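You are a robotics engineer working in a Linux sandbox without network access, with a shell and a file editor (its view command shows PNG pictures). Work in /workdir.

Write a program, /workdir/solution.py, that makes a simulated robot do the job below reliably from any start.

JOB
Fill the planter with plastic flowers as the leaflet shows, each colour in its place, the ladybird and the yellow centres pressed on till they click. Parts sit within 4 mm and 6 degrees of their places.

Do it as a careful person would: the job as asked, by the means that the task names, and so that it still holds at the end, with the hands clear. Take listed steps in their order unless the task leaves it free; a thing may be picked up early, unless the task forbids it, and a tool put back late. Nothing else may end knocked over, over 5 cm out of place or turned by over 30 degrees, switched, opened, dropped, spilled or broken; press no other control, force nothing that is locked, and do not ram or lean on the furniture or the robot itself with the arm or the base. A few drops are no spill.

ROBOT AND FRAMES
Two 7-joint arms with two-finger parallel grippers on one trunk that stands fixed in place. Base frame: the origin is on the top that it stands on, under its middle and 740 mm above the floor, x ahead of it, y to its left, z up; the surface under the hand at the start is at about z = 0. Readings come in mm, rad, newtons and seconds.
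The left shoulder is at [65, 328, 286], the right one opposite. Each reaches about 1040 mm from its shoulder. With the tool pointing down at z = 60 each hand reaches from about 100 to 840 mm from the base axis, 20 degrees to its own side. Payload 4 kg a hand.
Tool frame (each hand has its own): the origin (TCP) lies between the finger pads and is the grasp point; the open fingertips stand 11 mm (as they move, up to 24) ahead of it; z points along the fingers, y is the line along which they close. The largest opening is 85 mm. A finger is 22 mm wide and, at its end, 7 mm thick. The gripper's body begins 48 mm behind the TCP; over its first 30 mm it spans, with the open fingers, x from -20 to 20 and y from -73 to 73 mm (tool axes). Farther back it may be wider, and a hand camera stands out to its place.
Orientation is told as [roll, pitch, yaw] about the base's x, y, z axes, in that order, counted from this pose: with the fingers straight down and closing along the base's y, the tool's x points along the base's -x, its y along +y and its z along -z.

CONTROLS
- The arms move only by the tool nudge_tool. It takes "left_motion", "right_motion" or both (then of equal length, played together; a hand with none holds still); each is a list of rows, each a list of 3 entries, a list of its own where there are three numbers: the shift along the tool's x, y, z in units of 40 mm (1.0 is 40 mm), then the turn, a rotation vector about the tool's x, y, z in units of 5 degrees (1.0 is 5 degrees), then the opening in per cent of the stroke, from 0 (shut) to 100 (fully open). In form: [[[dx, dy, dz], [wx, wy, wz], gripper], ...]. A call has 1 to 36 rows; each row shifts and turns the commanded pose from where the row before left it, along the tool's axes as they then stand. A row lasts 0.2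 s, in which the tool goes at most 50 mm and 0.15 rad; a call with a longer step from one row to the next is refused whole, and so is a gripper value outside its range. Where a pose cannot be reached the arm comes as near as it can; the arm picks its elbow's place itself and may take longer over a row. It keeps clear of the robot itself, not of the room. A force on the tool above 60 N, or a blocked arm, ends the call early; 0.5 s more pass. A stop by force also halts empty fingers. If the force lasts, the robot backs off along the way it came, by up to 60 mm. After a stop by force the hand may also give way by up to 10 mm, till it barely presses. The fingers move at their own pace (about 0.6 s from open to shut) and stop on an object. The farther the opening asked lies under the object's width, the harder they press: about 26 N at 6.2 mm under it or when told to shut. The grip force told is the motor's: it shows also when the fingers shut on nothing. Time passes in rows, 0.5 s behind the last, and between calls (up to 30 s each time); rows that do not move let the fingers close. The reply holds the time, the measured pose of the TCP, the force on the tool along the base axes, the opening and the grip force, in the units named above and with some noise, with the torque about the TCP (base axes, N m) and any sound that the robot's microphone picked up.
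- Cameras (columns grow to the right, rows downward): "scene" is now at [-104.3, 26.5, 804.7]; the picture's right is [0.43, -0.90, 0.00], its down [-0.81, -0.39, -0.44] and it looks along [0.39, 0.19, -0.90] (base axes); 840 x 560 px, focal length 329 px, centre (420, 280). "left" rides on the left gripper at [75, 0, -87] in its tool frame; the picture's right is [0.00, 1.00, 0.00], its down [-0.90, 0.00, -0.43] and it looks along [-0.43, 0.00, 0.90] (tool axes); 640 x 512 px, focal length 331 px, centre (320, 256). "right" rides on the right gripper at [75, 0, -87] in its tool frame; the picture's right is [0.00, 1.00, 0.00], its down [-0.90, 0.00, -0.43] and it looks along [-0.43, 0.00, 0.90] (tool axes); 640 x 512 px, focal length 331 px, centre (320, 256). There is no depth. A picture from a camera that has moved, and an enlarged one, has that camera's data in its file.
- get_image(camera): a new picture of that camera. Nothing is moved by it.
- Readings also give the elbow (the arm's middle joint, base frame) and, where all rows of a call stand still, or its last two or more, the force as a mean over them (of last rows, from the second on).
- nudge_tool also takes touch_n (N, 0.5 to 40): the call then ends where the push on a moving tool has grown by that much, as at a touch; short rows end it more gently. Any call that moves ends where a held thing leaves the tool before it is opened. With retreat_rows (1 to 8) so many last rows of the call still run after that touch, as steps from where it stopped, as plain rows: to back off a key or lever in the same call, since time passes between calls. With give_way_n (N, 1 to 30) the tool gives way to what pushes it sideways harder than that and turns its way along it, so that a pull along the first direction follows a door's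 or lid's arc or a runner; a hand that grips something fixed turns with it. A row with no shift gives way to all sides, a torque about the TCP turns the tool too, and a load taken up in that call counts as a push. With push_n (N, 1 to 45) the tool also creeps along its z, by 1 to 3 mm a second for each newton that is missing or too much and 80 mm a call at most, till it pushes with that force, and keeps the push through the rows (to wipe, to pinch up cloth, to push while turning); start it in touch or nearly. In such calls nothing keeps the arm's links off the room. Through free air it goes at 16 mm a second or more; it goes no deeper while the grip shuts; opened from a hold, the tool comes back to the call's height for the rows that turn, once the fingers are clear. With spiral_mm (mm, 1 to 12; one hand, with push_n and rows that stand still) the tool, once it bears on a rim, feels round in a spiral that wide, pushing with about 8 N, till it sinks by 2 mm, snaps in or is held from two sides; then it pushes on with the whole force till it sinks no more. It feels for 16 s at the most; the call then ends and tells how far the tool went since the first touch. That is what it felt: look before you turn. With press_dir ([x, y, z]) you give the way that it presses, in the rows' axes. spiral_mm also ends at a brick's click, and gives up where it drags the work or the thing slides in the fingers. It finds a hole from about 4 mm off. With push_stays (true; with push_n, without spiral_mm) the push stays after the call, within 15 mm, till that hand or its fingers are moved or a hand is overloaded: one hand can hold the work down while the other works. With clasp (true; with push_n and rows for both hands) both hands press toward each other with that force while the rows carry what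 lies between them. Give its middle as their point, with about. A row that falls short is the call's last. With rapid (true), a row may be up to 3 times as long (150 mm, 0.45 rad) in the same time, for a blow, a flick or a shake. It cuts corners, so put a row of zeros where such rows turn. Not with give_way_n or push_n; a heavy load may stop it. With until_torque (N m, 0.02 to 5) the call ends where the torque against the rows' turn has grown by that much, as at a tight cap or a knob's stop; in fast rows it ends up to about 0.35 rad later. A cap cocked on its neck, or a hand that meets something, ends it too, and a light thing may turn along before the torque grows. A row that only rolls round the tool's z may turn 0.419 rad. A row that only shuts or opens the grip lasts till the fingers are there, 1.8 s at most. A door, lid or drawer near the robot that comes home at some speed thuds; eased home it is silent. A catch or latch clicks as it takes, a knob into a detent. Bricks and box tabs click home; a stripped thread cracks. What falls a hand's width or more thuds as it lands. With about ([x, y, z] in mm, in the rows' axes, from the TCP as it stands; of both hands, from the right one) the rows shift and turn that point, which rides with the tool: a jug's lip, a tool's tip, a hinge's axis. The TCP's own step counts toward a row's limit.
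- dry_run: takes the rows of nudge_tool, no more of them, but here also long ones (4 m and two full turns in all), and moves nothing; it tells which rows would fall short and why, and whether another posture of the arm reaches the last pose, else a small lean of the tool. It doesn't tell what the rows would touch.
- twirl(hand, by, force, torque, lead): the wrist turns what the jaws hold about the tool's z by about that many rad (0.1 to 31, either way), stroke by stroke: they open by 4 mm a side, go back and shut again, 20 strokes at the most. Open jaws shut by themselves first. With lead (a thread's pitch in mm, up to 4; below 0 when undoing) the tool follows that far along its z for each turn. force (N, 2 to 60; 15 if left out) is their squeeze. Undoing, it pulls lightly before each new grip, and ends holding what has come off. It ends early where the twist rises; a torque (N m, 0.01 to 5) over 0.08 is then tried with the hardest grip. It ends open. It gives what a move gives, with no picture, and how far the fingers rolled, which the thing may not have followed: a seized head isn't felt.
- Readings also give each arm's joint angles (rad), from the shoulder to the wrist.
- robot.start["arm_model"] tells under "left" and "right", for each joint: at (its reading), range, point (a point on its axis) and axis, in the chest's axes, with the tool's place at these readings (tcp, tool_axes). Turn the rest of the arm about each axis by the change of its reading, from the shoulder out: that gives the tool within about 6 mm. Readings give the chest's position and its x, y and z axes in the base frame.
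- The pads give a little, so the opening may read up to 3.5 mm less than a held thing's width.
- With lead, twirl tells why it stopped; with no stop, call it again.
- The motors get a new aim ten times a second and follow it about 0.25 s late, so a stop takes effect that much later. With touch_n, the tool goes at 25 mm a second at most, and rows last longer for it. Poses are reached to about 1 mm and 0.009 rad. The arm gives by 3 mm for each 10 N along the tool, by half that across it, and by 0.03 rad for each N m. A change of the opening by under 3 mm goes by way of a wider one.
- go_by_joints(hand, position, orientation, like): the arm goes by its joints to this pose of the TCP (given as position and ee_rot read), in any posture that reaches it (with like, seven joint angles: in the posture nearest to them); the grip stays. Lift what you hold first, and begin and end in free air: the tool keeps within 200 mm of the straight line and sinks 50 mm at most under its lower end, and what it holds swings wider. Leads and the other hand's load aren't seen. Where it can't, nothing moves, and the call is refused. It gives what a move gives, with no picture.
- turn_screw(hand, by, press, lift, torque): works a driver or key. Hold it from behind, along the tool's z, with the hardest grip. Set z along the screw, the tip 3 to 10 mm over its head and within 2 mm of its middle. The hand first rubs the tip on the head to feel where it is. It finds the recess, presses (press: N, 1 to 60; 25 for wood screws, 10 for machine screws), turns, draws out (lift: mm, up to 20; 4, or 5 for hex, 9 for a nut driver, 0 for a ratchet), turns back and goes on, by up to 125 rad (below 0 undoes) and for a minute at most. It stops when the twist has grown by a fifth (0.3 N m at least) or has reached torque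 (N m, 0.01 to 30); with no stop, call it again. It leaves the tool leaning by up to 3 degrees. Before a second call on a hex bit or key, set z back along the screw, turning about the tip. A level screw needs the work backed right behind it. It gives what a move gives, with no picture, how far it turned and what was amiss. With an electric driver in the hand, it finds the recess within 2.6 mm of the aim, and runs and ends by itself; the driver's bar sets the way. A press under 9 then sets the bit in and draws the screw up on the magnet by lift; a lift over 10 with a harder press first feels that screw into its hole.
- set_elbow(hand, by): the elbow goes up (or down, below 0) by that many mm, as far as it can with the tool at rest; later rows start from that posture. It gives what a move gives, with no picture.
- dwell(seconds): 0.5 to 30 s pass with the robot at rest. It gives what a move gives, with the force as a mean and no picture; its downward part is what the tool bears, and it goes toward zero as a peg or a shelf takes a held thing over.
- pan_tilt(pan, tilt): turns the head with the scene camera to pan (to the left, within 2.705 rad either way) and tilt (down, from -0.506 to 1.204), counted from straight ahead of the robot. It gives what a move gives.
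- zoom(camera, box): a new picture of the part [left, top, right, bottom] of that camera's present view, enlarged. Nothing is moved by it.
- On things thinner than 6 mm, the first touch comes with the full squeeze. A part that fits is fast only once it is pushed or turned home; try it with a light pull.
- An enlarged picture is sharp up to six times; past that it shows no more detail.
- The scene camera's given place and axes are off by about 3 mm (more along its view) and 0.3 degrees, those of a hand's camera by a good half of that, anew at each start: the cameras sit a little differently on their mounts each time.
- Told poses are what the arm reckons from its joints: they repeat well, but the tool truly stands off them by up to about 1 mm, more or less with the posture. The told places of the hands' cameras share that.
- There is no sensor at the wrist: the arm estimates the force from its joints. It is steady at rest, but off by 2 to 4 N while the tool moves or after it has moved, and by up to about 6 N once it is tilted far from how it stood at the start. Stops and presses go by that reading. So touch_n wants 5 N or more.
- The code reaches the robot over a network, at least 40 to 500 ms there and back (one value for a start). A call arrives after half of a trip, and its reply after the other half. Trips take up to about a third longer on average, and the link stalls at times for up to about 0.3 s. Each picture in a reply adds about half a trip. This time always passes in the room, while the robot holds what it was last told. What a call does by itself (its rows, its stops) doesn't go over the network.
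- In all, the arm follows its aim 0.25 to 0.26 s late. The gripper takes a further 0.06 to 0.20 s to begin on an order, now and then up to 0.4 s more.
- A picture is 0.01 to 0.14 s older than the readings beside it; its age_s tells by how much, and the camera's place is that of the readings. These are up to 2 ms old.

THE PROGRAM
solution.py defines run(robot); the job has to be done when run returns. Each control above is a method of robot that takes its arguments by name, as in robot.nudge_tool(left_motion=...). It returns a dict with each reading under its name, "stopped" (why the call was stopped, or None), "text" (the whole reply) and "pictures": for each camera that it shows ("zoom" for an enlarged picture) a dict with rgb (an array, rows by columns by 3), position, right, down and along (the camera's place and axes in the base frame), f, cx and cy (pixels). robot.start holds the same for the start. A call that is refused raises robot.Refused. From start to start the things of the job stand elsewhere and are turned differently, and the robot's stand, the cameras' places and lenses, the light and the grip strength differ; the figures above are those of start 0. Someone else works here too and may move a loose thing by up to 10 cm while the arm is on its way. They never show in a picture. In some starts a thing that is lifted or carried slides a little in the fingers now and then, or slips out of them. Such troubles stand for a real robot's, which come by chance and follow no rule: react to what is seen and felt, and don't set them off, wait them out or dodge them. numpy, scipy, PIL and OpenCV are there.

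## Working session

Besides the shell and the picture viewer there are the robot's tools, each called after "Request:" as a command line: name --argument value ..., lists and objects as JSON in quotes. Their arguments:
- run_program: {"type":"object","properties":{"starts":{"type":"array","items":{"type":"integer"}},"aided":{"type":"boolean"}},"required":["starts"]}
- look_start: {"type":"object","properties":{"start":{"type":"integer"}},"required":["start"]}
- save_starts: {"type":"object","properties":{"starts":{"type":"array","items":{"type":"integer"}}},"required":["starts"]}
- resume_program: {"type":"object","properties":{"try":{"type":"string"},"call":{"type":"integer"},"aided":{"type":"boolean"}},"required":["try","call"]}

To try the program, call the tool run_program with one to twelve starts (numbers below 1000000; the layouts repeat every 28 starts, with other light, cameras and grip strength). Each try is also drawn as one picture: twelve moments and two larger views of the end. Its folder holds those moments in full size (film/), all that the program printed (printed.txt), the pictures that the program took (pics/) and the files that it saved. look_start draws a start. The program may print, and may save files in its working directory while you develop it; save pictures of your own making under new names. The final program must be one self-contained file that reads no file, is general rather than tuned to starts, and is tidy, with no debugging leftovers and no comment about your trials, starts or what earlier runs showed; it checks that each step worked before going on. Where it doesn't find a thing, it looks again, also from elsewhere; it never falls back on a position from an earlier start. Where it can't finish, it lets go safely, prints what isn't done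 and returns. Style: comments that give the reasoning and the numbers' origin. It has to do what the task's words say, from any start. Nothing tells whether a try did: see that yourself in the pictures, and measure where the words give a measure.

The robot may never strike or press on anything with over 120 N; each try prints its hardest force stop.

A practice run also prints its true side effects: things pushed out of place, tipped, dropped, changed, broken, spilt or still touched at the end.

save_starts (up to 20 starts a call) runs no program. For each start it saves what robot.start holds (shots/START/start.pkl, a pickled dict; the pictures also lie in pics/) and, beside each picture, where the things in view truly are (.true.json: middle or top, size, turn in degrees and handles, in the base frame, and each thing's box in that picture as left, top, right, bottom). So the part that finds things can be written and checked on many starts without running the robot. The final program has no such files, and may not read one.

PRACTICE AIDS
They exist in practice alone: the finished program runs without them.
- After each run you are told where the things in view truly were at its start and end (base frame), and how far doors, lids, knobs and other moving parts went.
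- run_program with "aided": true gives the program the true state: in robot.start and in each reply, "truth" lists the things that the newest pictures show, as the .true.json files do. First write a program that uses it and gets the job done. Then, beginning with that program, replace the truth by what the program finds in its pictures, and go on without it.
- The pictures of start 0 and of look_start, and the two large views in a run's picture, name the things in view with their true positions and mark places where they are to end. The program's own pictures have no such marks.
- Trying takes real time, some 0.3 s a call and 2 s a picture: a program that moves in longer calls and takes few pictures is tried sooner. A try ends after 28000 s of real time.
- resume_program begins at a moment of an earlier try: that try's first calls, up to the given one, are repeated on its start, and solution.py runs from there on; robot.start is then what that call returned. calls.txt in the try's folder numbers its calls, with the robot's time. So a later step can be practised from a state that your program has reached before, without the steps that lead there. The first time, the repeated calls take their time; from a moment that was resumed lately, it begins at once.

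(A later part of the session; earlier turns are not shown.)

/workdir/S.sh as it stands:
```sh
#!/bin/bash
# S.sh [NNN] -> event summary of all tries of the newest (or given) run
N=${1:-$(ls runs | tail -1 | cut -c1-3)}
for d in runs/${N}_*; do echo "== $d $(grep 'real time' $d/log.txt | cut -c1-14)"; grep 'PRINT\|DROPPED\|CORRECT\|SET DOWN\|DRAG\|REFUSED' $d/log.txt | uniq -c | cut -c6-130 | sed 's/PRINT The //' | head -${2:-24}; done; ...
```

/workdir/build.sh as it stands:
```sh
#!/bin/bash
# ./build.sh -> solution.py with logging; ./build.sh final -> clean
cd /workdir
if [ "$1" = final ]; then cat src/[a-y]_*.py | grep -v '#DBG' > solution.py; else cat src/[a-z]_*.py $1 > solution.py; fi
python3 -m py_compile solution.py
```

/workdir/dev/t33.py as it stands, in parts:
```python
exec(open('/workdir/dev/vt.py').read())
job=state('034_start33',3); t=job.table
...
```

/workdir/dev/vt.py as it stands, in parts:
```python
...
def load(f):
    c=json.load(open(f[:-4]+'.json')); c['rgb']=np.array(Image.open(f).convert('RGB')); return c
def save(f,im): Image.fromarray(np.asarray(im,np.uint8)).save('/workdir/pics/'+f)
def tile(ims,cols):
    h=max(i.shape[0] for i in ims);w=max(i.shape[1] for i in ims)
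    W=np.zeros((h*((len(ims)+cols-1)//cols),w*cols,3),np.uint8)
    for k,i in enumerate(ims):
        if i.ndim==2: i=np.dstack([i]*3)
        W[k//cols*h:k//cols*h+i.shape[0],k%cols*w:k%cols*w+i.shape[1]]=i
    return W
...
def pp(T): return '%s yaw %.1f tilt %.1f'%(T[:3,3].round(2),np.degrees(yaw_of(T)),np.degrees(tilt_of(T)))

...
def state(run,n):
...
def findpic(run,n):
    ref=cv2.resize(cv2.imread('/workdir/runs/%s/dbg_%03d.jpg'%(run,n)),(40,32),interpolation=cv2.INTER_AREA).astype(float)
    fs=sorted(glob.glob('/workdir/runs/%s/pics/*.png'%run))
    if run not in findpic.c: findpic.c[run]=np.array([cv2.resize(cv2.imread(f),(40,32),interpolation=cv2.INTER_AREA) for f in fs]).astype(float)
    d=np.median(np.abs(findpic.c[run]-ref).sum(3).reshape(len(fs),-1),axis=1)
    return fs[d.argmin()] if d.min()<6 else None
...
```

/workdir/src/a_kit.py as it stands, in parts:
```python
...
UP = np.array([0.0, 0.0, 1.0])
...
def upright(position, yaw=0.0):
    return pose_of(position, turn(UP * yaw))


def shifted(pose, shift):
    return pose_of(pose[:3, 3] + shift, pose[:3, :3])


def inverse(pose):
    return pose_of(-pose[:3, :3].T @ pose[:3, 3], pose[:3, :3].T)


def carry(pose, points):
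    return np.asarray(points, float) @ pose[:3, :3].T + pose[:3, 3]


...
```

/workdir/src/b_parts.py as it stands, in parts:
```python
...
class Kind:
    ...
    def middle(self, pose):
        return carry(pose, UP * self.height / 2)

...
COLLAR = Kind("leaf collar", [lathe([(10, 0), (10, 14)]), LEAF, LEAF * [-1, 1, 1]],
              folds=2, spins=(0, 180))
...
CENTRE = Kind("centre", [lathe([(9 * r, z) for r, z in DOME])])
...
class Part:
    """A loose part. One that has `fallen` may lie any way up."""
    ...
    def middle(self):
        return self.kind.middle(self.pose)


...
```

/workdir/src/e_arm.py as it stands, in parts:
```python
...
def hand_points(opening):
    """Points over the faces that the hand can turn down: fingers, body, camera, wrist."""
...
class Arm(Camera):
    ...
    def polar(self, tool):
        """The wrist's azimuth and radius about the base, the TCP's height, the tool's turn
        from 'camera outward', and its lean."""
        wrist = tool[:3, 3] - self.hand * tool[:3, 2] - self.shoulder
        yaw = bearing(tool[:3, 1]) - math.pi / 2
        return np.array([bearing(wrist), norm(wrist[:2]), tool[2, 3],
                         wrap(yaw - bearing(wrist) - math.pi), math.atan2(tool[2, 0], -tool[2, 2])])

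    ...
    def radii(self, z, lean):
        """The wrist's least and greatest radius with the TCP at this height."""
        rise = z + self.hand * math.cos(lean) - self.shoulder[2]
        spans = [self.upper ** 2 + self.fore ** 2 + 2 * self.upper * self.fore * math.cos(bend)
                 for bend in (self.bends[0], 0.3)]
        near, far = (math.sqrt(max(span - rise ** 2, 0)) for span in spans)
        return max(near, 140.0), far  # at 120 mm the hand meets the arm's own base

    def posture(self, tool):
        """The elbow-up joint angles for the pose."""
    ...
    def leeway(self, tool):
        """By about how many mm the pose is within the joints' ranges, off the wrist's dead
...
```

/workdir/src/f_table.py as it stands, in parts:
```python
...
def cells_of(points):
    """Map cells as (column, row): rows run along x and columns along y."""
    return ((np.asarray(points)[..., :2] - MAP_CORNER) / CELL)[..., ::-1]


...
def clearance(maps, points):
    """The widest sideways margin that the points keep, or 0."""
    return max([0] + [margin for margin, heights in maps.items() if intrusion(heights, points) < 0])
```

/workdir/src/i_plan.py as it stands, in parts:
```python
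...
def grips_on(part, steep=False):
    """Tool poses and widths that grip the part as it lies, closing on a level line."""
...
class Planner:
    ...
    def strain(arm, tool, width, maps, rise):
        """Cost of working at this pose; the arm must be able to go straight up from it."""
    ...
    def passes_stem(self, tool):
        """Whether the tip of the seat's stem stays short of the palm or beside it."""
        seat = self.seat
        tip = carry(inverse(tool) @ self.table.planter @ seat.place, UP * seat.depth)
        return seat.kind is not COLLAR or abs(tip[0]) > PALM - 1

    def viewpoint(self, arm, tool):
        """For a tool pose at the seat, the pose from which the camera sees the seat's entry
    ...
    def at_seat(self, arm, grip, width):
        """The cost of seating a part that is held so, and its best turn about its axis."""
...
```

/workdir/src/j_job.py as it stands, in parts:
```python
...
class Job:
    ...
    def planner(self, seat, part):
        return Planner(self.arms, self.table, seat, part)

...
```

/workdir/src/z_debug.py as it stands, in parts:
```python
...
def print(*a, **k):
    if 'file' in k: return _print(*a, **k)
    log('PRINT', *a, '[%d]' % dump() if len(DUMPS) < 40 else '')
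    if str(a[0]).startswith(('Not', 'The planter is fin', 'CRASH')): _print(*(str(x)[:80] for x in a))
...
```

Request:
run_program --starts '[45,35,43]' --aided true

```text
start 45: the program ran to its end; ended at 1567 s after 921 calls; force stops 0; side effects: none; picture: runs/037_start45/film.png
truly, at the start (base frame, mm): marbled planter middle [184.0, 549.0, 24.0], turned -154.0 degrees; tall stem middle [486.0, 266.0, 78.0], turned -85.0 degrees; flower head middle [642.0, 823.0, 6.0], turned -35.0 degrees; leaf collar middle [296.0, 371.0, 7.0], turned -113.0 degrees; short stem middle [494.0, 174.0, 58.0], turned -85.0 degrees; flower head middle [494.0, 532.0, 6.0], turned 154.0 degrees; tall stem middle [490.0, 220.0, 78.0], turned -85.0 degrees; flower head middle [190.0, 719.0, 6.0], turned 66.0 degrees; leaf collar middle [425.0, 685.0, 7.0], turned -159.0 degrees; short stem middle [482.0, 312.0, 58.0], turned -85.0 degrees; flower head middle [419.0, 839.0, 6.0], turned -133.0 degrees; tall stem middle [498.0, 128.0, 78.0], turned -85.0 degrees; flower head middle [318.0, 869.0, 6.0], turned 78.0 degrees; leaf collar middle [104.0, 766.0, 7.0], turned -54.0 degrees; flower centre middle [174.0, 342.0, 7.0], turned 155.0 degrees; flower centre middle [166.0, 179.0, 7.0], turned 101.0 degrees
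truly, at the end (base frame, mm): marbled planter middle [183.0, 549.0, 24.0], turned -154.0 degrees; tall stem middle [296.0, 593.0, 84.0], turned 68.0 degrees; flower head middle [297.0, 591.0, 143.0], turned -82.0 degrees; leaf collar middle [295.0, 593.0, 77.0], turned -154.0 degrees; short stem middle [134.0, 514.0, 64.0], turned -74.0 degrees; flower head middle [242.0, 569.0, 103.0], turned 63.0 degrees; tall stem middle [188.0, 541.0, 84.0], turned -16.0 degrees; flower head middle [188.0, 543.0, 143.0], turned 63.0 degrees; leaf collar middle [79.0, 488.0, 77.0], turned 26.0 degrees; short stem middle [241.0, 567.0, 64.0], turned 75.0 degrees; flower head middle [132.0, 512.0, 103.0], turned -154.0 degrees; tall stem middle [80.0, 488.0, 84.0], turned 16.0 degrees; flower head middle [78.0, 489.0, 143.0], turned 133.0 degrees; leaf collar middle [188.0, 540.0, 77.0], turned 26.0 degrees; flower centre middle [241.0, 567.0, 116.0], turned 135.0 degrees; flower centre middle [187.0, 517.0, 47.0], turned 3.0 degrees
Not done: yellow centre of flower 5

start 35: the program ran to its end; ended at 1704 s after 1129 calls; force stops 0; side effects: none; picture: runs/037_start35/film.png
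truly, at the start (base frame, mm): marbled planter middle [246.0, 31.0, 24.0], turned 171.0 degrees; tall stem middle [440.0, -215.0, 78.0], turned -94.0 degrees; flower head middle [221.0, 178.0, 6.0], turned 167.0 degrees; leaf collar middle [333.0, 145.0, 7.0], turned 84.0 degrees; short stem middle [435.0, -306.0, 58.0], turned -94.0 degrees; flower head middle [311.0, -163.0, 6.0], turned 78.0 degrees; tall stem middle [438.0, -261.0, 78.0], turned -94.0 degrees; flower head middle [222.0, 288.0, 6.0], turned -23.0 degrees; leaf collar middle [565.0, 173.0, 7.0], turned 13.0 degrees; short stem middle [443.0, -169.0, 58.0], turned -94.0 degrees; flower head middle [427.0, 349.0, 6.0], turned -1.0 degrees; tall stem middle [432.0, -352.0, 78.0], turned -94.0 degrees; flower head middle [197.0, 384.0, 6.0], turned 46.0 degrees; leaf collar middle [453.0, 199.0, 7.0], turned -169.0 degrees; flower centre middle [273.0, -82.0, 7.0], turned 122.0 degrees; flower centre middle [542.0, -399.0, 7.0], turned 100.0 degrees
truly, at the end (base frame, mm): marbled planter middle [246.0, 30.0, 24.0], turned 171.0 degrees; tall stem middle [363.0, 2.0, 84.0], turned -104.0 degrees; flower head middle [360.0, 2.0, 143.0], turned 171.0 degrees; leaf collar middle [363.0, 1.0, 77.0], turned -9.0 degrees; short stem middle [185.0, 30.0, 64.0], turned -88.0 degrees; flower head middle [302.0, 13.0, 103.0], turned 99.0 degrees; tall stem middle [244.0, 21.0, 84.0], turned -43.0 degrees; flower head middle [246.0, 20.0, 143.0], turned -45.0 degrees; leaf collar middle [126.0, 40.0, 77.0], turned 171.0 degrees; flower head middle [187.0, 29.0, 103.0], turned -45.0 degrees; tall stem middle [126.0, 40.0, 84.0], turned -27.0 degrees; flower head middle [125.0, 37.0, 143.0], turned -118.0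 degrees; leaf collar middle [244.0, 20.0, 77.0], turned 171.0 degrees; flower centre middle [303.0, 11.0, 116.0], turned 142.0 degrees; flower centre middle [244.0, 21.0, 156.0], turned 165.0 degrees; flower centre middle [185.0, 30.0, 116.0], turned 118.0 degrees
The planter is finished.

start 43: the program ran to its end; ended at 1861 s after 913 calls; force stops 0; side effects: none; picture: runs/037_start43/film.png
truly, at the start (base frame, mm): marbled planter middle [207.0, -7.0, 24.0], turned 102.0 degrees; tall stem middle [554.0, -294.0, 78.0], turned -108.0 degrees; flower head middle [408.0, 248.0, 6.0], turned -1.0 degrees; leaf collar middle [432.0, -49.0, 7.0], turned 59.0 degrees; short stem middle [526.0, -381.0, 58.0], turned -108.0 degrees; flower head middle [438.0, 388.0, 6.0], turned -90.0 degrees; tall stem middle [540.0, -337.0, 78.0], turned -108.0 degrees; flower head middle [314.0, 281.0, 6.0], turned -176.0 degrees; leaf collar middle [312.0, -15.0, 7.0], turned -104.0 degrees; short stem middle [568.0, -250.0, 58.0], turned -108.0 degrees; flower head middle [176.0, 290.0, 6.0], turned 124.0 degrees; tall stem middle [511.0, -425.0, 78.0], turned -108.0 degrees; flower head middle [362.0, 144.0, 6.0], turned -175.0 degrees; leaf collar middle [338.0, 422.0, 7.0], turned 17.0 degrees; flower centre middle [327.0, -225.0, 7.0], turned -39.0 degrees; flower centre middle [359.0, -79.0, 7.0], turned 166.0 degrees
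truly, at the end (base frame, mm): marbled planter middle [208.0, -7.0, 24.0], turned 102.0 degrees; tall stem middle [222.0, -127.0, 84.0], turned -141.0 degrees; flower head middle [408.0, 248.0, 6.0], turned -1.0 degrees; leaf collar middle [198.0, -9.0, 77.0], turned 102.0 degrees; short stem middle [186.0, 50.0, 64.0], turned -126.0 degrees; flower head middle [208.0, -68.0, 103.0], turned 174.0 degrees; tall stem middle [198.0, -9.0, 84.0], turned -67.0 degrees; flower head middle [314.0, 281.0, 6.0], turned -176.0 degrees; leaf collar middle [222.0, -127.0, 77.0], turned -78.0 degrees; short stem middle [210.0, -68.0, 64.0], turned 38.0 degrees; flower head middle [176.0, 290.0, 6.0], turned 124.0 degrees; tall stem middle [174.0, 108.0, 84.0], turned -81.0 degrees; flower head middle [362.0, 144.0, 6.0], turned -175.0 degrees; leaf collar middle [174.0, 109.0, 77.0], turned -78.0 degrees; flower centre middle [361.0, -267.0, 7.0], turned -38.0 degrees; flower centre middle [176.0, -2.0, 47.0], turned 165.0 degrees
Not done: yellow centre of flower 2, orange head of flower 4, yellow centre of flower 4, r
```

```bash
cd /workdir && ./build.sh; ./S.sh; grep choose runs/037_*/log.txt | grep -v '0. 0. 0.' | cut -c6-
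```

```text
== runs/037_start35 real time 1100
 1 DRAG left [114. -15.] [-27.5   47.63   0.  ] True
 1 teal leaf collar of flower 5: the fingers could not get at it. [1]
 1 teal leaf collar of flower 5: it is no longer where it was seen. [2]
 1 DRAG left [ 95. -20.] [ 0. 55.  0.] True
 1 teal leaf collar of flower 5: the fingers could not get at it. [3]
 1 teal leaf collar of flower 5: it is no longer where it was seen. [4]
 1 DRAG left [130. -15.] [-27.5   47.63   0.  ] True
 1 teal leaf collar of flower 5: the fingers could not get at it. [5]
 1 teal leaf collar of flower 5: it is no longer where it was seen. [6]
 1 SET DOWN [356. 132.   0.] yaw -61.0 tilt 0.0 [-141.   45.]
 1 yellow centre of flower 1: the planter has been moved. [7]
 1 SET DOWN [179.99 -76.02   0.03] yaw -120.0 tilt 0.0 [-64. -30.]
 1 planter is finished. [8]
== runs/037_start43 real time 1098
 1 PRINT exp it is no longer where it was seen [1]
 1 SET DOWN [324.02   4.01   0.03] yaw 119.7 tilt 0.2 [-9.  0.]
 1 SET DOWN [323.99  35.99   0.02] yaw -60.3 tilt 0.1 [-11.  -5.]
 1 yellow centre of flower 2: it lies where the fingers cannot get at it. [2]
 1 yellow centre of flower 2: it lies where the fingers cannot get at it. [3]
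 1 yellow centre of flower 2: it lies where the fingers cannot get at it. [4]
 1 yellow centre of flower 2: it lies where the fingers cannot get at it. [5]
 1 yellow centre of flower 2: it lies where the fingers cannot get at it. [6]
 1 yellow centre of flower 2: it lies where the fingers cannot get at it. [7]
 1 yellow centre of flower 2: it lies where the fingers cannot get at it. [8]
 1 yellow centre of flower 2: it lies where the fingers cannot get at it. [9]
 1 yellow centre of flower 2: it lies where the fingers cannot get at it. [10]
 1 yellow centre of flower 2: it lies where the fingers cannot get at it. [11]
 1 yellow centre of flower 2: it lies where the fingers cannot get at it. [12]
 1 yellow centre of flower 2: it lies where the fingers cannot get at it. [13]
 1 yellow centre of flower 2: it lies where the fingers cannot get at it. [14]
 1 yellow centre of flower 2: it lies where the fingers cannot get at it. [15]
 1 yellow centre of flower 2: it lies where the fingers cannot get at it. [16]
 1 yellow centre of flower 2: it lies where the fingers cannot get at it. [17]
 1 yellow centre of flower 2: it lies where the fingers cannot get at it. [18]
 1 yellow centre of flower 2: it lies where the fingers cannot get at it. [19]
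 1 yellow centre of flower 2: it lies where the fingers cannot get at it. [20]
 1 yellow centre of flower 2: it lies where the fingers cannot get at it. [21]
 1 yellow centre of flower 2: it lies where the fingers cannot get at it. [22]
== runs/037_start45 real time 956.
 1 SET DOWN [180. 644.   0.] yaw -59.7 tilt 0.0 [51.  0.]
 2 SET DOWN [180. 644.   0.] yaw -59.8 tilt 0.0 [51.  0.]
 1 SET DOWN [292.01 724.     0.02] yaw -89.7 tilt 0.1 [31.  0.]
 1 yellow centre of flower 2: there is nowhere to look at it from. [1]
 1 yellow centre of flower 1: there is nowhere to look at it from. [2]
 1 CORRECT pink head of flower 5
 1 yellow centre of flower 5: there is nowhere to look at it from. [3]
 1 yellow centre of flower 5: there is nowhere to look at it from. [4]
 1 yellow centre of flower 5: there is nowhere to look at it from. [5]
 1 yellow centre of flower 5: there is nowhere to look at it from. [6]
 1 yellow centre of flower 5: there is nowhere to look at it from. [7]
 1 yellow centre of flower 5: there is nowhere to look at it from. [8]
 1 yellow centre of flower 5: there is nowhere to look at it from. [9]
 1 yellow centre of flower 5: there is nowhere to look at it from. [10]
 1 yellow centre of flower 5: there is nowhere to look at it from. [11]
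 1 yellow centre of flower 5: there is nowhere to look at it from. [12]
 1 yellow centre of flower 5: there is nowhere to look at it from. [13]
 1 yellow centre of flower 5: there is nowhere to look at it from. [14]
 1 yellow centre of flower 5: there is nowhere to look at it from. [15]
 1 yellow centre of flower 5: there is nowhere to look at it from. [16]
 1 yellow centre of flower 5: there is nowhere to look at it from. [17]
 1 yellow centre of flower 5: there is nowhere to look at it from. [18]
 1 yellow centre of flower 5: there is nowhere to look at it from. [19]
 1 yellow centre of flower 5: there is nowhere to look at it from. [20]
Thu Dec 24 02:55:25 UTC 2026
037_start35/log.txt:choose left [-40. -30.] cost 20.0 [-11.49 -21.07   0.  ]
037_start35/log.txt:choose right [ 32. -30.] cost 20.0 [-4.48 23.58  0.  ]
037_start35/log.txt:choose right [ 15. -30.] cost 20.6 [-1.78 27.94  0.  ]
037_start45/log.txt:choose left [ 50. -30.] cost 20.1 [-16.49  17.43   0.  ]
037_start45/log.txt:choose left [ 26. -30.] cost 21.6 [-14.04  24.23   0.  ]
```

```bash
cd /workdir && grep '^#\|PRINT\|=====\|DROPPED\|choose\|DRAG\|SET' runs/037_start35/log.txt | grep -A34 'collar of flower 5 1' | cut -c1-110; echo; grep 'sight\|hold\|PRINT\|=====\|DROPPED\|choose\|DRAG\|SET\|in hand' runs/037_start45/log.txt | grep -B7 -A1 'SET DOWN' | cut -c1-110 | head -40
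```

```text
===== teal leaf collar of flower 5 1 cpu 69 real 411
#115 sight leaf collar [564.57 173.65   0.16] yaw 12.8 tilt 0.0 share 0.99
#116 scan pink head [216.47 375.31   0.07] yaw 2.2 tilt 0.0 share 0.05
DRAG left [114. -15.] [-27.5   47.63   0.  ] True
PRINT The teal leaf collar of flower 5: the fingers could not get at it. [1]
===== teal leaf collar of flower 5 2 cpu 72 real 434
#117 examine leaf collar [537.07 221.28   7.16] yaw 0.0 tilt 0.0 share 0.00
#118 examine leaf collar [537.07 221.28   7.16] yaw 0.0 tilt 0.0 share 0.00
#119 scan lost leaf collar [569.57 176.73  -0.  ] yaw 25.4 tilt 0.0 share 0.96
PRINT The teal leaf collar of flower 5: it is no longer where it was seen. [2]
===== teal leaf collar of flower 5 3 cpu 78 real 448
#120 examine leaf collar [569.99 177.01  -0.03] yaw 25.5 tilt 0.0 share 0.78
#121 examine leaf collar [569.99 177.01  -0.03] yaw 25.5 tilt 0.0 share 0.78
#122 sight leaf collar [569.86 177.15   0.05] yaw 25.4 tilt 0.0 share 0.97
DRAG left [ 95. -20.] [ 0. 55.  0.] True
PRINT The teal leaf collar of flower 5: the fingers could not get at it. [3]
===== teal leaf collar of flower 5 4 cpu 87 real 476
#123 examine leaf collar [569.86 232.15   7.05] yaw 0.0 tilt 0.0 share 0.00
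#124 examine leaf collar [569.86 232.15   7.05] yaw 0.0 tilt 0.0 share 0.00
#125 scan lost leaf collar [570.2  173.65  -0.  ] yaw 16.6 tilt 0.0 share 0.97
PRINT The teal leaf collar of flower 5: it is no longer where it was seen. [4]
===== teal leaf collar of flower 5 5 cpu 93 real 492
#126 examine leaf collar [570.51 173.88  -0.03] yaw 16.9 tilt 0.0 share 0.74
#127 examine leaf collar [570.51 173.88  -0.03] yaw 16.9 tilt 0.0 share 0.74
#128 sight leaf collar [570.2 174.1   0.1] yaw 16.7 tilt 0.0 share 0.98
DRAG left [130. -15.] [-27.5   47.63   0.  ] True
PRINT The teal leaf collar of flower 5: the fingers could not get at it. [5]
===== teal leaf collar of flower 5 6 cpu 101 real 520
#129 examine leaf collar [542.7  221.73   7.1 ] yaw 0.0 tilt 0.0 share 0.00
#130 examine leaf collar [542.7  221.73   7.1 ] yaw 0.0 tilt 0.0 share 0.00
#131 scan lost leaf collar [569.99 181.08  10.45] yaw -148.1 tilt 90.0 share 0.90
PRINT The teal leaf collar of flower 5: it is no longer where it was seen. [6]
===== teal leaf collar of flower 5 7 cpu 105 real 534
#132 examine leaf collar [570.28 180.79  10.45] yaw -148.3 tilt 90.0 share 0.93
#133 examine leaf collar [570.28 180.79  10.45] yaw -148.3 tilt 90.0 share 0.93

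   in hand [-0.66  0.06  1.25] yaw -0.3 tilt 3.9 slid 0.2 share 1.00 20.5
===== teal leaf collar of flower 3 1 cpu 63 real 395
#98 sight leaf collar [103.66 765.49  -0.03] yaw -53.8 tilt 0.0 share 1.00
choose left [42.  0.] cost 19.4 [0. 0. 0.]
#99 sight leaf collar [103.94 765.29  -0.41] yaw -53.8 tilt 0.0 share 1.00
#100 hold leaf collar [103.75 765.41  -0.56] yaw -53.7 tilt 0.5 share 1.00
===== teal leaf collar of flower 3 2 cpu 65 real 408
SET DOWN [180. 644.   0.] yaw -59.7 tilt 0.0 [51.  0.]
#101 sight leaf collar [179.38 644.43  -0.12] yaw -59.8 tilt 0.0 share 1.00
choose left [51.  0.] cost 33.4 [0. 0. 0.]
#102 sight leaf collar [179.1  643.85  -0.25] yaw -59.8 tilt 0.0 share 1.00
#103 hold leaf collar [178.78 643.63  -0.2 ] yaw -59.8 tilt 0.3 share 0.97
===== teal leaf collar of flower 3 3 cpu 68 real 424
SET DOWN [180. 644.   0.] yaw -59.8 tilt 0.0 [51.  0.]
#104 sight leaf collar [179.42 643.72  -0.05] yaw -59.9 tilt 0.0 share 1.00
choose left [51.  0.] cost 47.4 [0. 0. 0.]
#105 sight leaf collar [179.38 643.61  -0.2 ] yaw -59.8 tilt 0.0 share 1.00
#106 hold leaf collar [179.02 643.4   -0.09] yaw -59.7 tilt 0.5 share 0.95
===== teal leaf collar of flower 3 4 cpu 72 real 439
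SET DOWN [180. 644.   0.] yaw -59.8 tilt 0.0 [51.  0.]
#107 sight leaf collar [179.32 643.68  -0.09] yaw -59.8 tilt 0.0 share 1.00
choose left [51.  0.] cost 61.4 [0. 0. 0.]
#108 sight leaf collar [179.63 643.47  -0.27] yaw -59.8 tilt 0.0 share 1.00
#109 hold leaf collar [179.37 643.41  -0.38] yaw -59.7 tilt 0.2 share 0.96
===== teal leaf collar of flower 3 5 cpu 76 real 454
SET DOWN [292.01 724.     0.02] yaw -89.7 tilt 0.1 [31.  0.]
#110 sight leaf collar [291.98 724.33  -0.17] yaw -84.2 tilt 0.1 share 0.99
```

```bash
cd /workdir && grep -A22 '^#110' runs/037_start45/log.txt | grep 'choose\|#\|====' | cut -c1-110; grep calibrated runs/037_start45/log.txt | cut -c1-40; grep -A9 '^DRAG' runs/037_start35/log.txt | grep -v swing | cut -c1-175 | head -9; cat > dev/t35.py <<'E'
exec(open('/workdir/dev/vt.py').read())
job=state('037_start35',1); t=job.table
seat=next(s for s in t.seats if not s.checked)
p=[p for p in t.parts if p.kind is COLLAR][0]; p.pose=upright([564.57,173.65,0],math.radians(12.8))
pl=job.planner(seat,p); h=pl.maps[2]
im=cv2.applyColorMap(np.clip(np.sqrt(h)*14,0,255).astype(np.uint8),cv2.COLORMAP_JET)[...,::-1].copy()
c=cells_of(p.middle()).astype(int); cv2.circle(im,tuple(int(k) for k in c),5,(255,255,255),-1)
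im=cv2.resize(im[c[1]-128:c[1]+128,c[0]-128:c[0]+128][::-1,::-1],None,fx=2,fy=2)
f=findpic('037_start35',115); fs=sorted(glob.glob('/workdir/runs/037_start35/pics/*.png')); 
save('a.png',tile([im,load(fs[fs.index(f)+1])['rgb']],2)); print(pp(t.leaflet))
E
python3 dev/t35.py
```

```text
#110 sight leaf collar [291.98 724.33  -0.17] yaw -84.2 tilt 0.1 share 0.99
choose left [44. 15.] cost 9.0 [0. 0. 0.]
#111 sight leaf collar [291.66 724.37  -0.35] yaw -84.3 tilt 0.1 share 0.98
#112 hold leaf collar [291.49 724.52  -0.27] yaw -84.3 tilt 0.5 share 0.98
#113 hold leaf collar [204.14 590.29 182.  ] yaw 26.2 tilt 0.2 share 0.98
#114 planter  [182.02 548.56   0.  ] yaw -153.9 tilt 0.0 share 0.98
calibrated left [-1.6558, -0.3629, 1.369
DRAG left [114. -15.] [-27.5   47.63   0.  ] True
  . l 653.3 grasp>shove>set_opening>rest [474.8, 201.8, 157.5] [-0.002, -0.002, 2.841] F [1.0, 1.2, 1.2] w 0.0 23.2 q3 -0.037  
  . l 662.8 shove>travel>move [563.5, 174.1, 63.9] [-0.002, -0.26, -1.312] F [1.9, 0.3, 0.3] w 0.0 22.9 q3 -0.031  
  . l 667.6 attempt>grasp>shove [564.3, 174.5, 38.9] [0.0, -0.26, -1.312] F [2.4, -0.3, 1.6] w 0.0 20.1 q3 -0.042 stopped in row 20 (left hand): the force on the tool changed 
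  . l 671.0 attempt>grasp>shove [539.2, 220.1, 26.0] [0.007, -0.267, -1.316] F [3.5, -5.3, 8.2] w 0.0 24.1 q3 -0.093  
  . l 672.4 grasp>shove>move [536.9, 223.6, 61.5] [-0.002, -0.266, -1.313] F [0.3, 0.1, -0.6] w 0.0 23.5 q3 -0.061  
  . l 673.2 grasp>shove>move [538.9, 219.5, 65.8] [-0.002, -0.266, -1.313] F [1.7, 0.7, 1.2] w 0.0 23.2 q3 -0.056  
PRINT The teal leaf collar of flower 5: the fingers could not get at it. [1]
--
[ 557.64 -199.45    0.  ] yaw 0.4 tilt 0.0
```

View /workdir/pics/a.png

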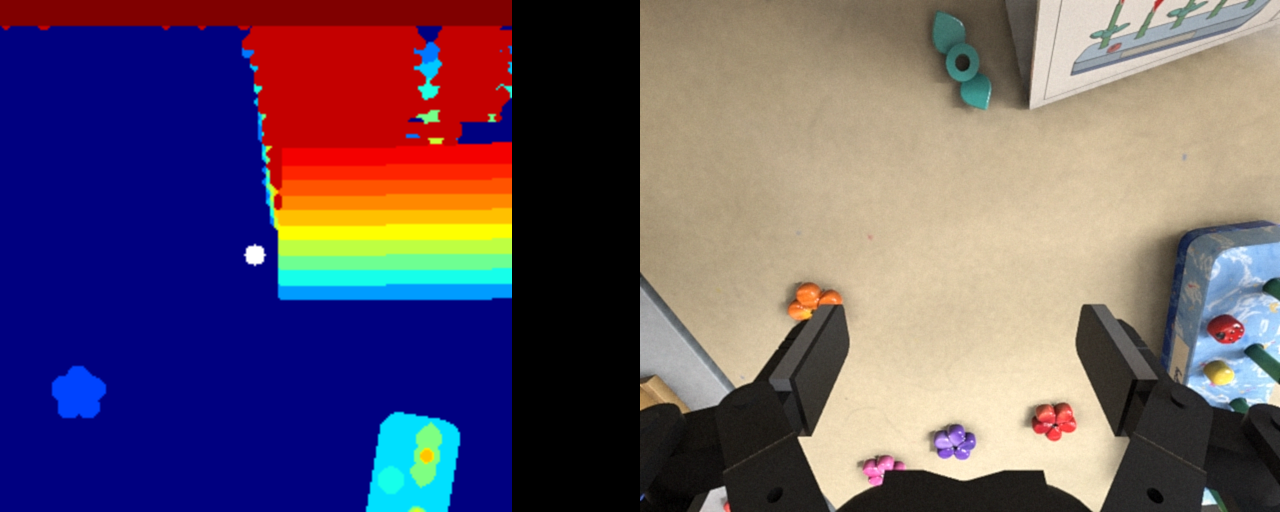

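```bash
cd /workdir && grep '^#.* planter\|^#.*scan' runs/037_start45/log.txt | sed -n '/#9[0-9]/,/#115/p' | cut -c1-90 | head; cat > dev/t36.py <<'E'
exec(open('/workdir/dev/vt.py').read())
job=state('037_start45',1); t=job.table
for s in t.seats[7:]: s.filled=s.home=s.checked=False
seat=t.seats[7]; seat.attempts=3; print(seat,[ (p.kind.name,carry(inverse(t.planter),p.middle()).round()) for p in t.parts if p.kind is CENTRE])
for keep in (1,0):
  if not keep: t.parts=[p for p in t.parts if p.pose[2,3]<20]
  for pos,yaw in [((179.4,644,0),-59.8),((292,724,0),-84.2)]:
    p=Part(COLLAR,'teal',upright(pos,math.radians(yaw))); pl=job.planner(seat,p); arm=job.arms[0]; row=''
    for tool,w in grips_on(p):
        row+=' %d:%.0f/%.0f'%(round(math.degrees(arm.polar(tool)[4])),pl.strain(arm,tool,w,pl.maps,70),pl.at_seat(arm,inverse(tool)@p.pose,w)[0])
    print(keep,row.replace('inf','-'))
E
python3 dev/t36.py
```

```text
#94 planter  [182.93 548.35   0.  ] yaw -154.0 tilt 0.0 share 0.99
#114 planter  [182.02 548.56   0.  ] yaw -153.9 tilt 0.0 share 0.98
#122 planter  [183.23 549.16   0.  ] yaw -154.1 tilt 0.0 share 1.00
#130 planter  [182.89 547.79   0.  ] yaw -154.0 tilt 0.0 share 0.95
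#141 planter  [182.34 548.91   0.  ] yaw -154.0 tilt 0.0 share 1.00
#149 planter  [183.66 549.02   0.  ] yaw -154.2 tilt 0.0 share 0.96
#157 planter  [183.63 549.09   0.  ] yaw -154.0 tilt 0.0 share 1.00
#165 planter  [184.04 549.31   0.  ] yaw -153.9 tilt 0.0 share 0.87
#166 planter  [184.04 549.31   0.  ] yaw -153.9 tilt 0.0 share 0.87
#167 planter  [184.04 549.31   0.  ] yaw -153.9 tilt 0.0 share 0.87
teal leaf collar of flower 3 [('centre', array([-54., 562.,   6.])), ('centre', array([179., 328.,   7.])), ('centre', array([11., 31., 47.])), ('centre', array([-45., -19.,  46.])), ('centre', array([ 65., -13.,  47.]))]
1  0:0/- 5:0/- -5:0/- 10:3/- -10:0/- 15:4/- -15:0/- 20:-/- -20:0/- 26:-/- -26:0/- 34:-/- -34:0/- 40:-/- -40:0/- 0:-/- 5:-/- -5:-/- 10:1/- -10:-/- 15:0/- -15:-/- 20:0/- -20:-/- 26:0/- -26:-/- 34:1/- -34:-/- 40:-/- -40:-/-
1  0:0/- 5:0/- -5:0/- 10:0/- -10:0/- 15:0/- -15:0/- 20:0/- -20:0/- 26:1/- -26:0/- 34:-/- -34:0/- 40:-/- -40:0/- 0:0/- 5:0/- -5:1/- 10:0/- -10:-/- 15:0/- -15:-/- 20:0/- -20:-/- 26:0/- -26:-/- 34:0/- -34:-/- 40:0/- -40:-/-
0  0:0/- 5:0/- -5:0/- 10:3/- -10:0/- 15:4/- -15:0/- 20:-/- -20:0/- 26:-/- -26:0/- 34:-/- -34:0/- 40:-/- -40:0/- 0:-/- 5:-/- -5:-/- 10:1/- -10:-/- 15:0/- -15:-/- 20:0/- -20:-/- 26:0/- -26:-/- 34:1/- -34:-/- 40:-/- -40:-/-
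0  0:0/- 5:0/- -5:0/- 10:0/- -10:0/- 15:0/- -15:0/- 20:0/- -20:0/- 26:1/- -26:0/- 34:-/- -34:0/- 40:-/- -40:0/- 0:0/- 5:0/- -5:1/- 10:0/- -10:-/- 15:0/- -15:-/- 20:0/- -20:-/- 26:0/- -26:-/- 34:0/- -34:-/- 40:0/- -40:-/-
```

```bash
cd /workdir && cat > dev/t37.py <<'E'
exec(open('/workdir/dev/vt.py').read())
job=state('037_start45',1); t=job.table
for s in t.seats[7:]: s.filled=s.home=s.checked=False
seat=t.seats[7]; arm=job.arms[0]; t.parts=[]; print(arm.shoulder,arm.upper,arm.fore,arm.hand,job.scout.robot.start['arm_model']['left']['range'])
p=Part(COLLAR,'teal',t.planter@seat.place); pl=job.planner(seat,p)
for tool,w in grips_on(p):
    if pl.passes_stem(tool):
        P=arm.polar(tool); row='tw %4.0f lean %3.0f r %3.0f room %2d'%(math.degrees(P[3]),math.degrees(P[4]),P[1],clearance(pl.seat_maps,carry(tool,hand_points(29))))
        for z in (-3,60,95,122):
            T=shifted(tool,UP*z); row+=' | %4.0f n%3.0f %s'%(arm.leeway(T),arm.radii(T[2,3],P[4])[0],np.array(arm.posture(T)[4:]))
        print(row,pl.viewpoint(arm,tool) is not None)
E
python3 dev/t37.py
```

```text
[ 60.  330.1 285.8] 420.7721117184456 314.3726928344763 309.50027463638867 [[-3.05433, 3.05433], [-2.19911, 2.19911], [-3.05433, 3.05433], [0.03491, 2.53073], [-3.05433, 3.05433], [-2.04204, 2.04204], [-3.05433, 3.05433]]
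tw  -49 lean  15 r 174 room 20 |  -58 n232 [-1.11  0.22  1.94] |  -16 n190 [-0.41  0.52  1.2 ] |   23 n151 [-0.31  0.69  1.09] |   34 n140 [-0.27  0.81  1.03] True
tw  -24 lean -15 r 326 room  0 |   95 n232 [0.15 0.75 0.29] |  137 n190 [0.13 0.98 0.33] |  175 n151 [0.12 1.1  0.35] |  186 n140 [0.11 1.2  0.36] True
tw  -55 lean  20 r 161 room 20 |  -74 n235 [-1.6   0.28  2.53] |  -36 n197 [-0.63  0.49  1.5 ] |   -0 n161 [-0.47  0.66  1.32] |   21 n140 [-0.41  0.78  1.23] True
tw  -22 lean -20 r 346 room  0 |  111 n235 [0.18 0.84 0.25] |  149 n197 [0.15 1.06 0.3 ] |  185 n161 [0.14 1.18 0.32] |  206 n140 [0.14 1.27 0.33] True
tw  -64 lean  26 r 147 room 12 |  -93 n240 [-1.89  0.43  2.99] |  -60 n206 [-0.92  0.52  1.93] |  -29 n175 [-0.69  0.66  1.65] |    5 n141 [-0.59  0.78  1.52] True
tw  -21 lean -26 r 371 room  0 |  131 n240 [0.19 0.95 0.22] |  165 n206 [0.17 1.15 0.26] |  196 n175 [0.16 1.27 0.28] |  183 n141 [0.16 1.35 0.29] True
tw  -79 lean  34 r 134 room 12 | -113 n247 [-2.    0.65 -2.85] |  -86 n221 [-1.2   0.63  2.46] |  -62 n196 [-0.94  0.75  2.12] |  -36 n170 [-0.81  0.86  1.95] True
tw  -19 lean -34 r 408 room  0 |  161 n247 [0.2  1.1  0.18] |  187 n221 [0.19 1.28 0.22] |  173 n196 [0.18 1.38 0.24] |  148 n170 [0.18 1.46 0.26] True
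tw  -91 lean  40 r 132 room  0 | -120 n252 [-1.99  0.78 -2.56] | -100 n231 [-1.31  0.73  2.81] |  -80 n211 [-1.05  0.84  2.44] |  -58 n190 [-0.92  0.94  2.25] False
tw  -18 lean -40 r 434 room  0 |  182 n252 [0.21 1.21 0.16] |  176 n231 [0.2  1.37 0.2 ] |  146 n211 [0.2  1.47 0.22] |  123 n190 [0.2  1.55 0.23] True
tw  156 lean  15 r 326 room 20 |   -0 n232 [ 0.15  0.75 -2.85] |   13 n190 [ 0.13  0.98 -2.81] |   18 n151 [ 0.12  1.1  -2.79] |   22 n140 [ 0.11  1.2  -2.78] True
tw  131 lean -15 r 174 room  0 |  -58 n232 [-1.11  0.22 -1.2 ] |  -16 n190 [-0.41  0.52 -1.94] |   23 n151 [-0.31  0.69 -2.05] |   34 n140 [-0.27  0.81 -2.11] True
tw  158 lean  20 r 346 room 20 |  -12 n235 [ 0.18  0.84 -2.89] |    1 n197 [ 0.15  1.06 -2.85] |    7 n161 [ 0.14  1.18 -2.83] |   11 n140 [ 0.14  1.27 -2.81] True
tw  125 lean -20 r 161 room  0 |  -74 n235 [-1.6   0.28 -0.61] |  -36 n197 [-0.63  0.49 -1.64] |   -0 n161 [-0.47  0.66 -1.82] |   21 n140 [-0.41  0.78 -1.91] True
tw  159 lean  26 r 371 room 20 |  -23 n240 [ 0.19  0.95 -2.92] |  -10 n206 [ 0.17  1.15 -2.88] |   -4 n175 [ 0.16  1.27 -2.86] |    1 n141 [ 0.16  1.35 -2.85] True
tw  116 lean -26 r 147 room  0 |  -93 n240 [-1.89  0.43 -0.15] |  -60 n206 [-0.92  0.52 -1.22] |  -29 n175 [-0.69  0.66 -1.49] |    5 n141 [-0.59  0.78 -1.62] True
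tw  161 lean  34 r 408 room  6 |  -34 n247 [ 0.2   1.1  -2.96] |  -22 n221 [ 0.19  1.28 -2.92] |  -16 n196 [ 0.18  1.38 -2.9 ] |  -11 n170 [ 0.18  1.46 -2.89] True
tw  101 lean -34 r 134 room  0 | -113 n247 [-2.    0.65  0.29] |  -86 n221 [-1.2   0.63 -0.68] |  -62 n196 [-0.94  0.75 -1.02] |  -36 n170 [-0.81  0.86 -1.19] True
tw  162 lean  40 r 434 room  0 |  -39 n252 [ 0.21  1.21 -2.98] |  -28 n231 [ 0.2   1.37 -2.94] |  -22 n211 [ 0.2   1.47 -2.92] |  -18 n190 [ 0.2   1.55 -2.91] True
tw   89 lean -40 r 132 room  0 | -120 n252 [-1.99  0.78  0.58] | -100 n231 [-1.31  0.73 -0.33] |  -80 n211 [-1.05  0.84 -0.7 ] |  -58 n190 [-0.92  0.94 -0.89] False
```

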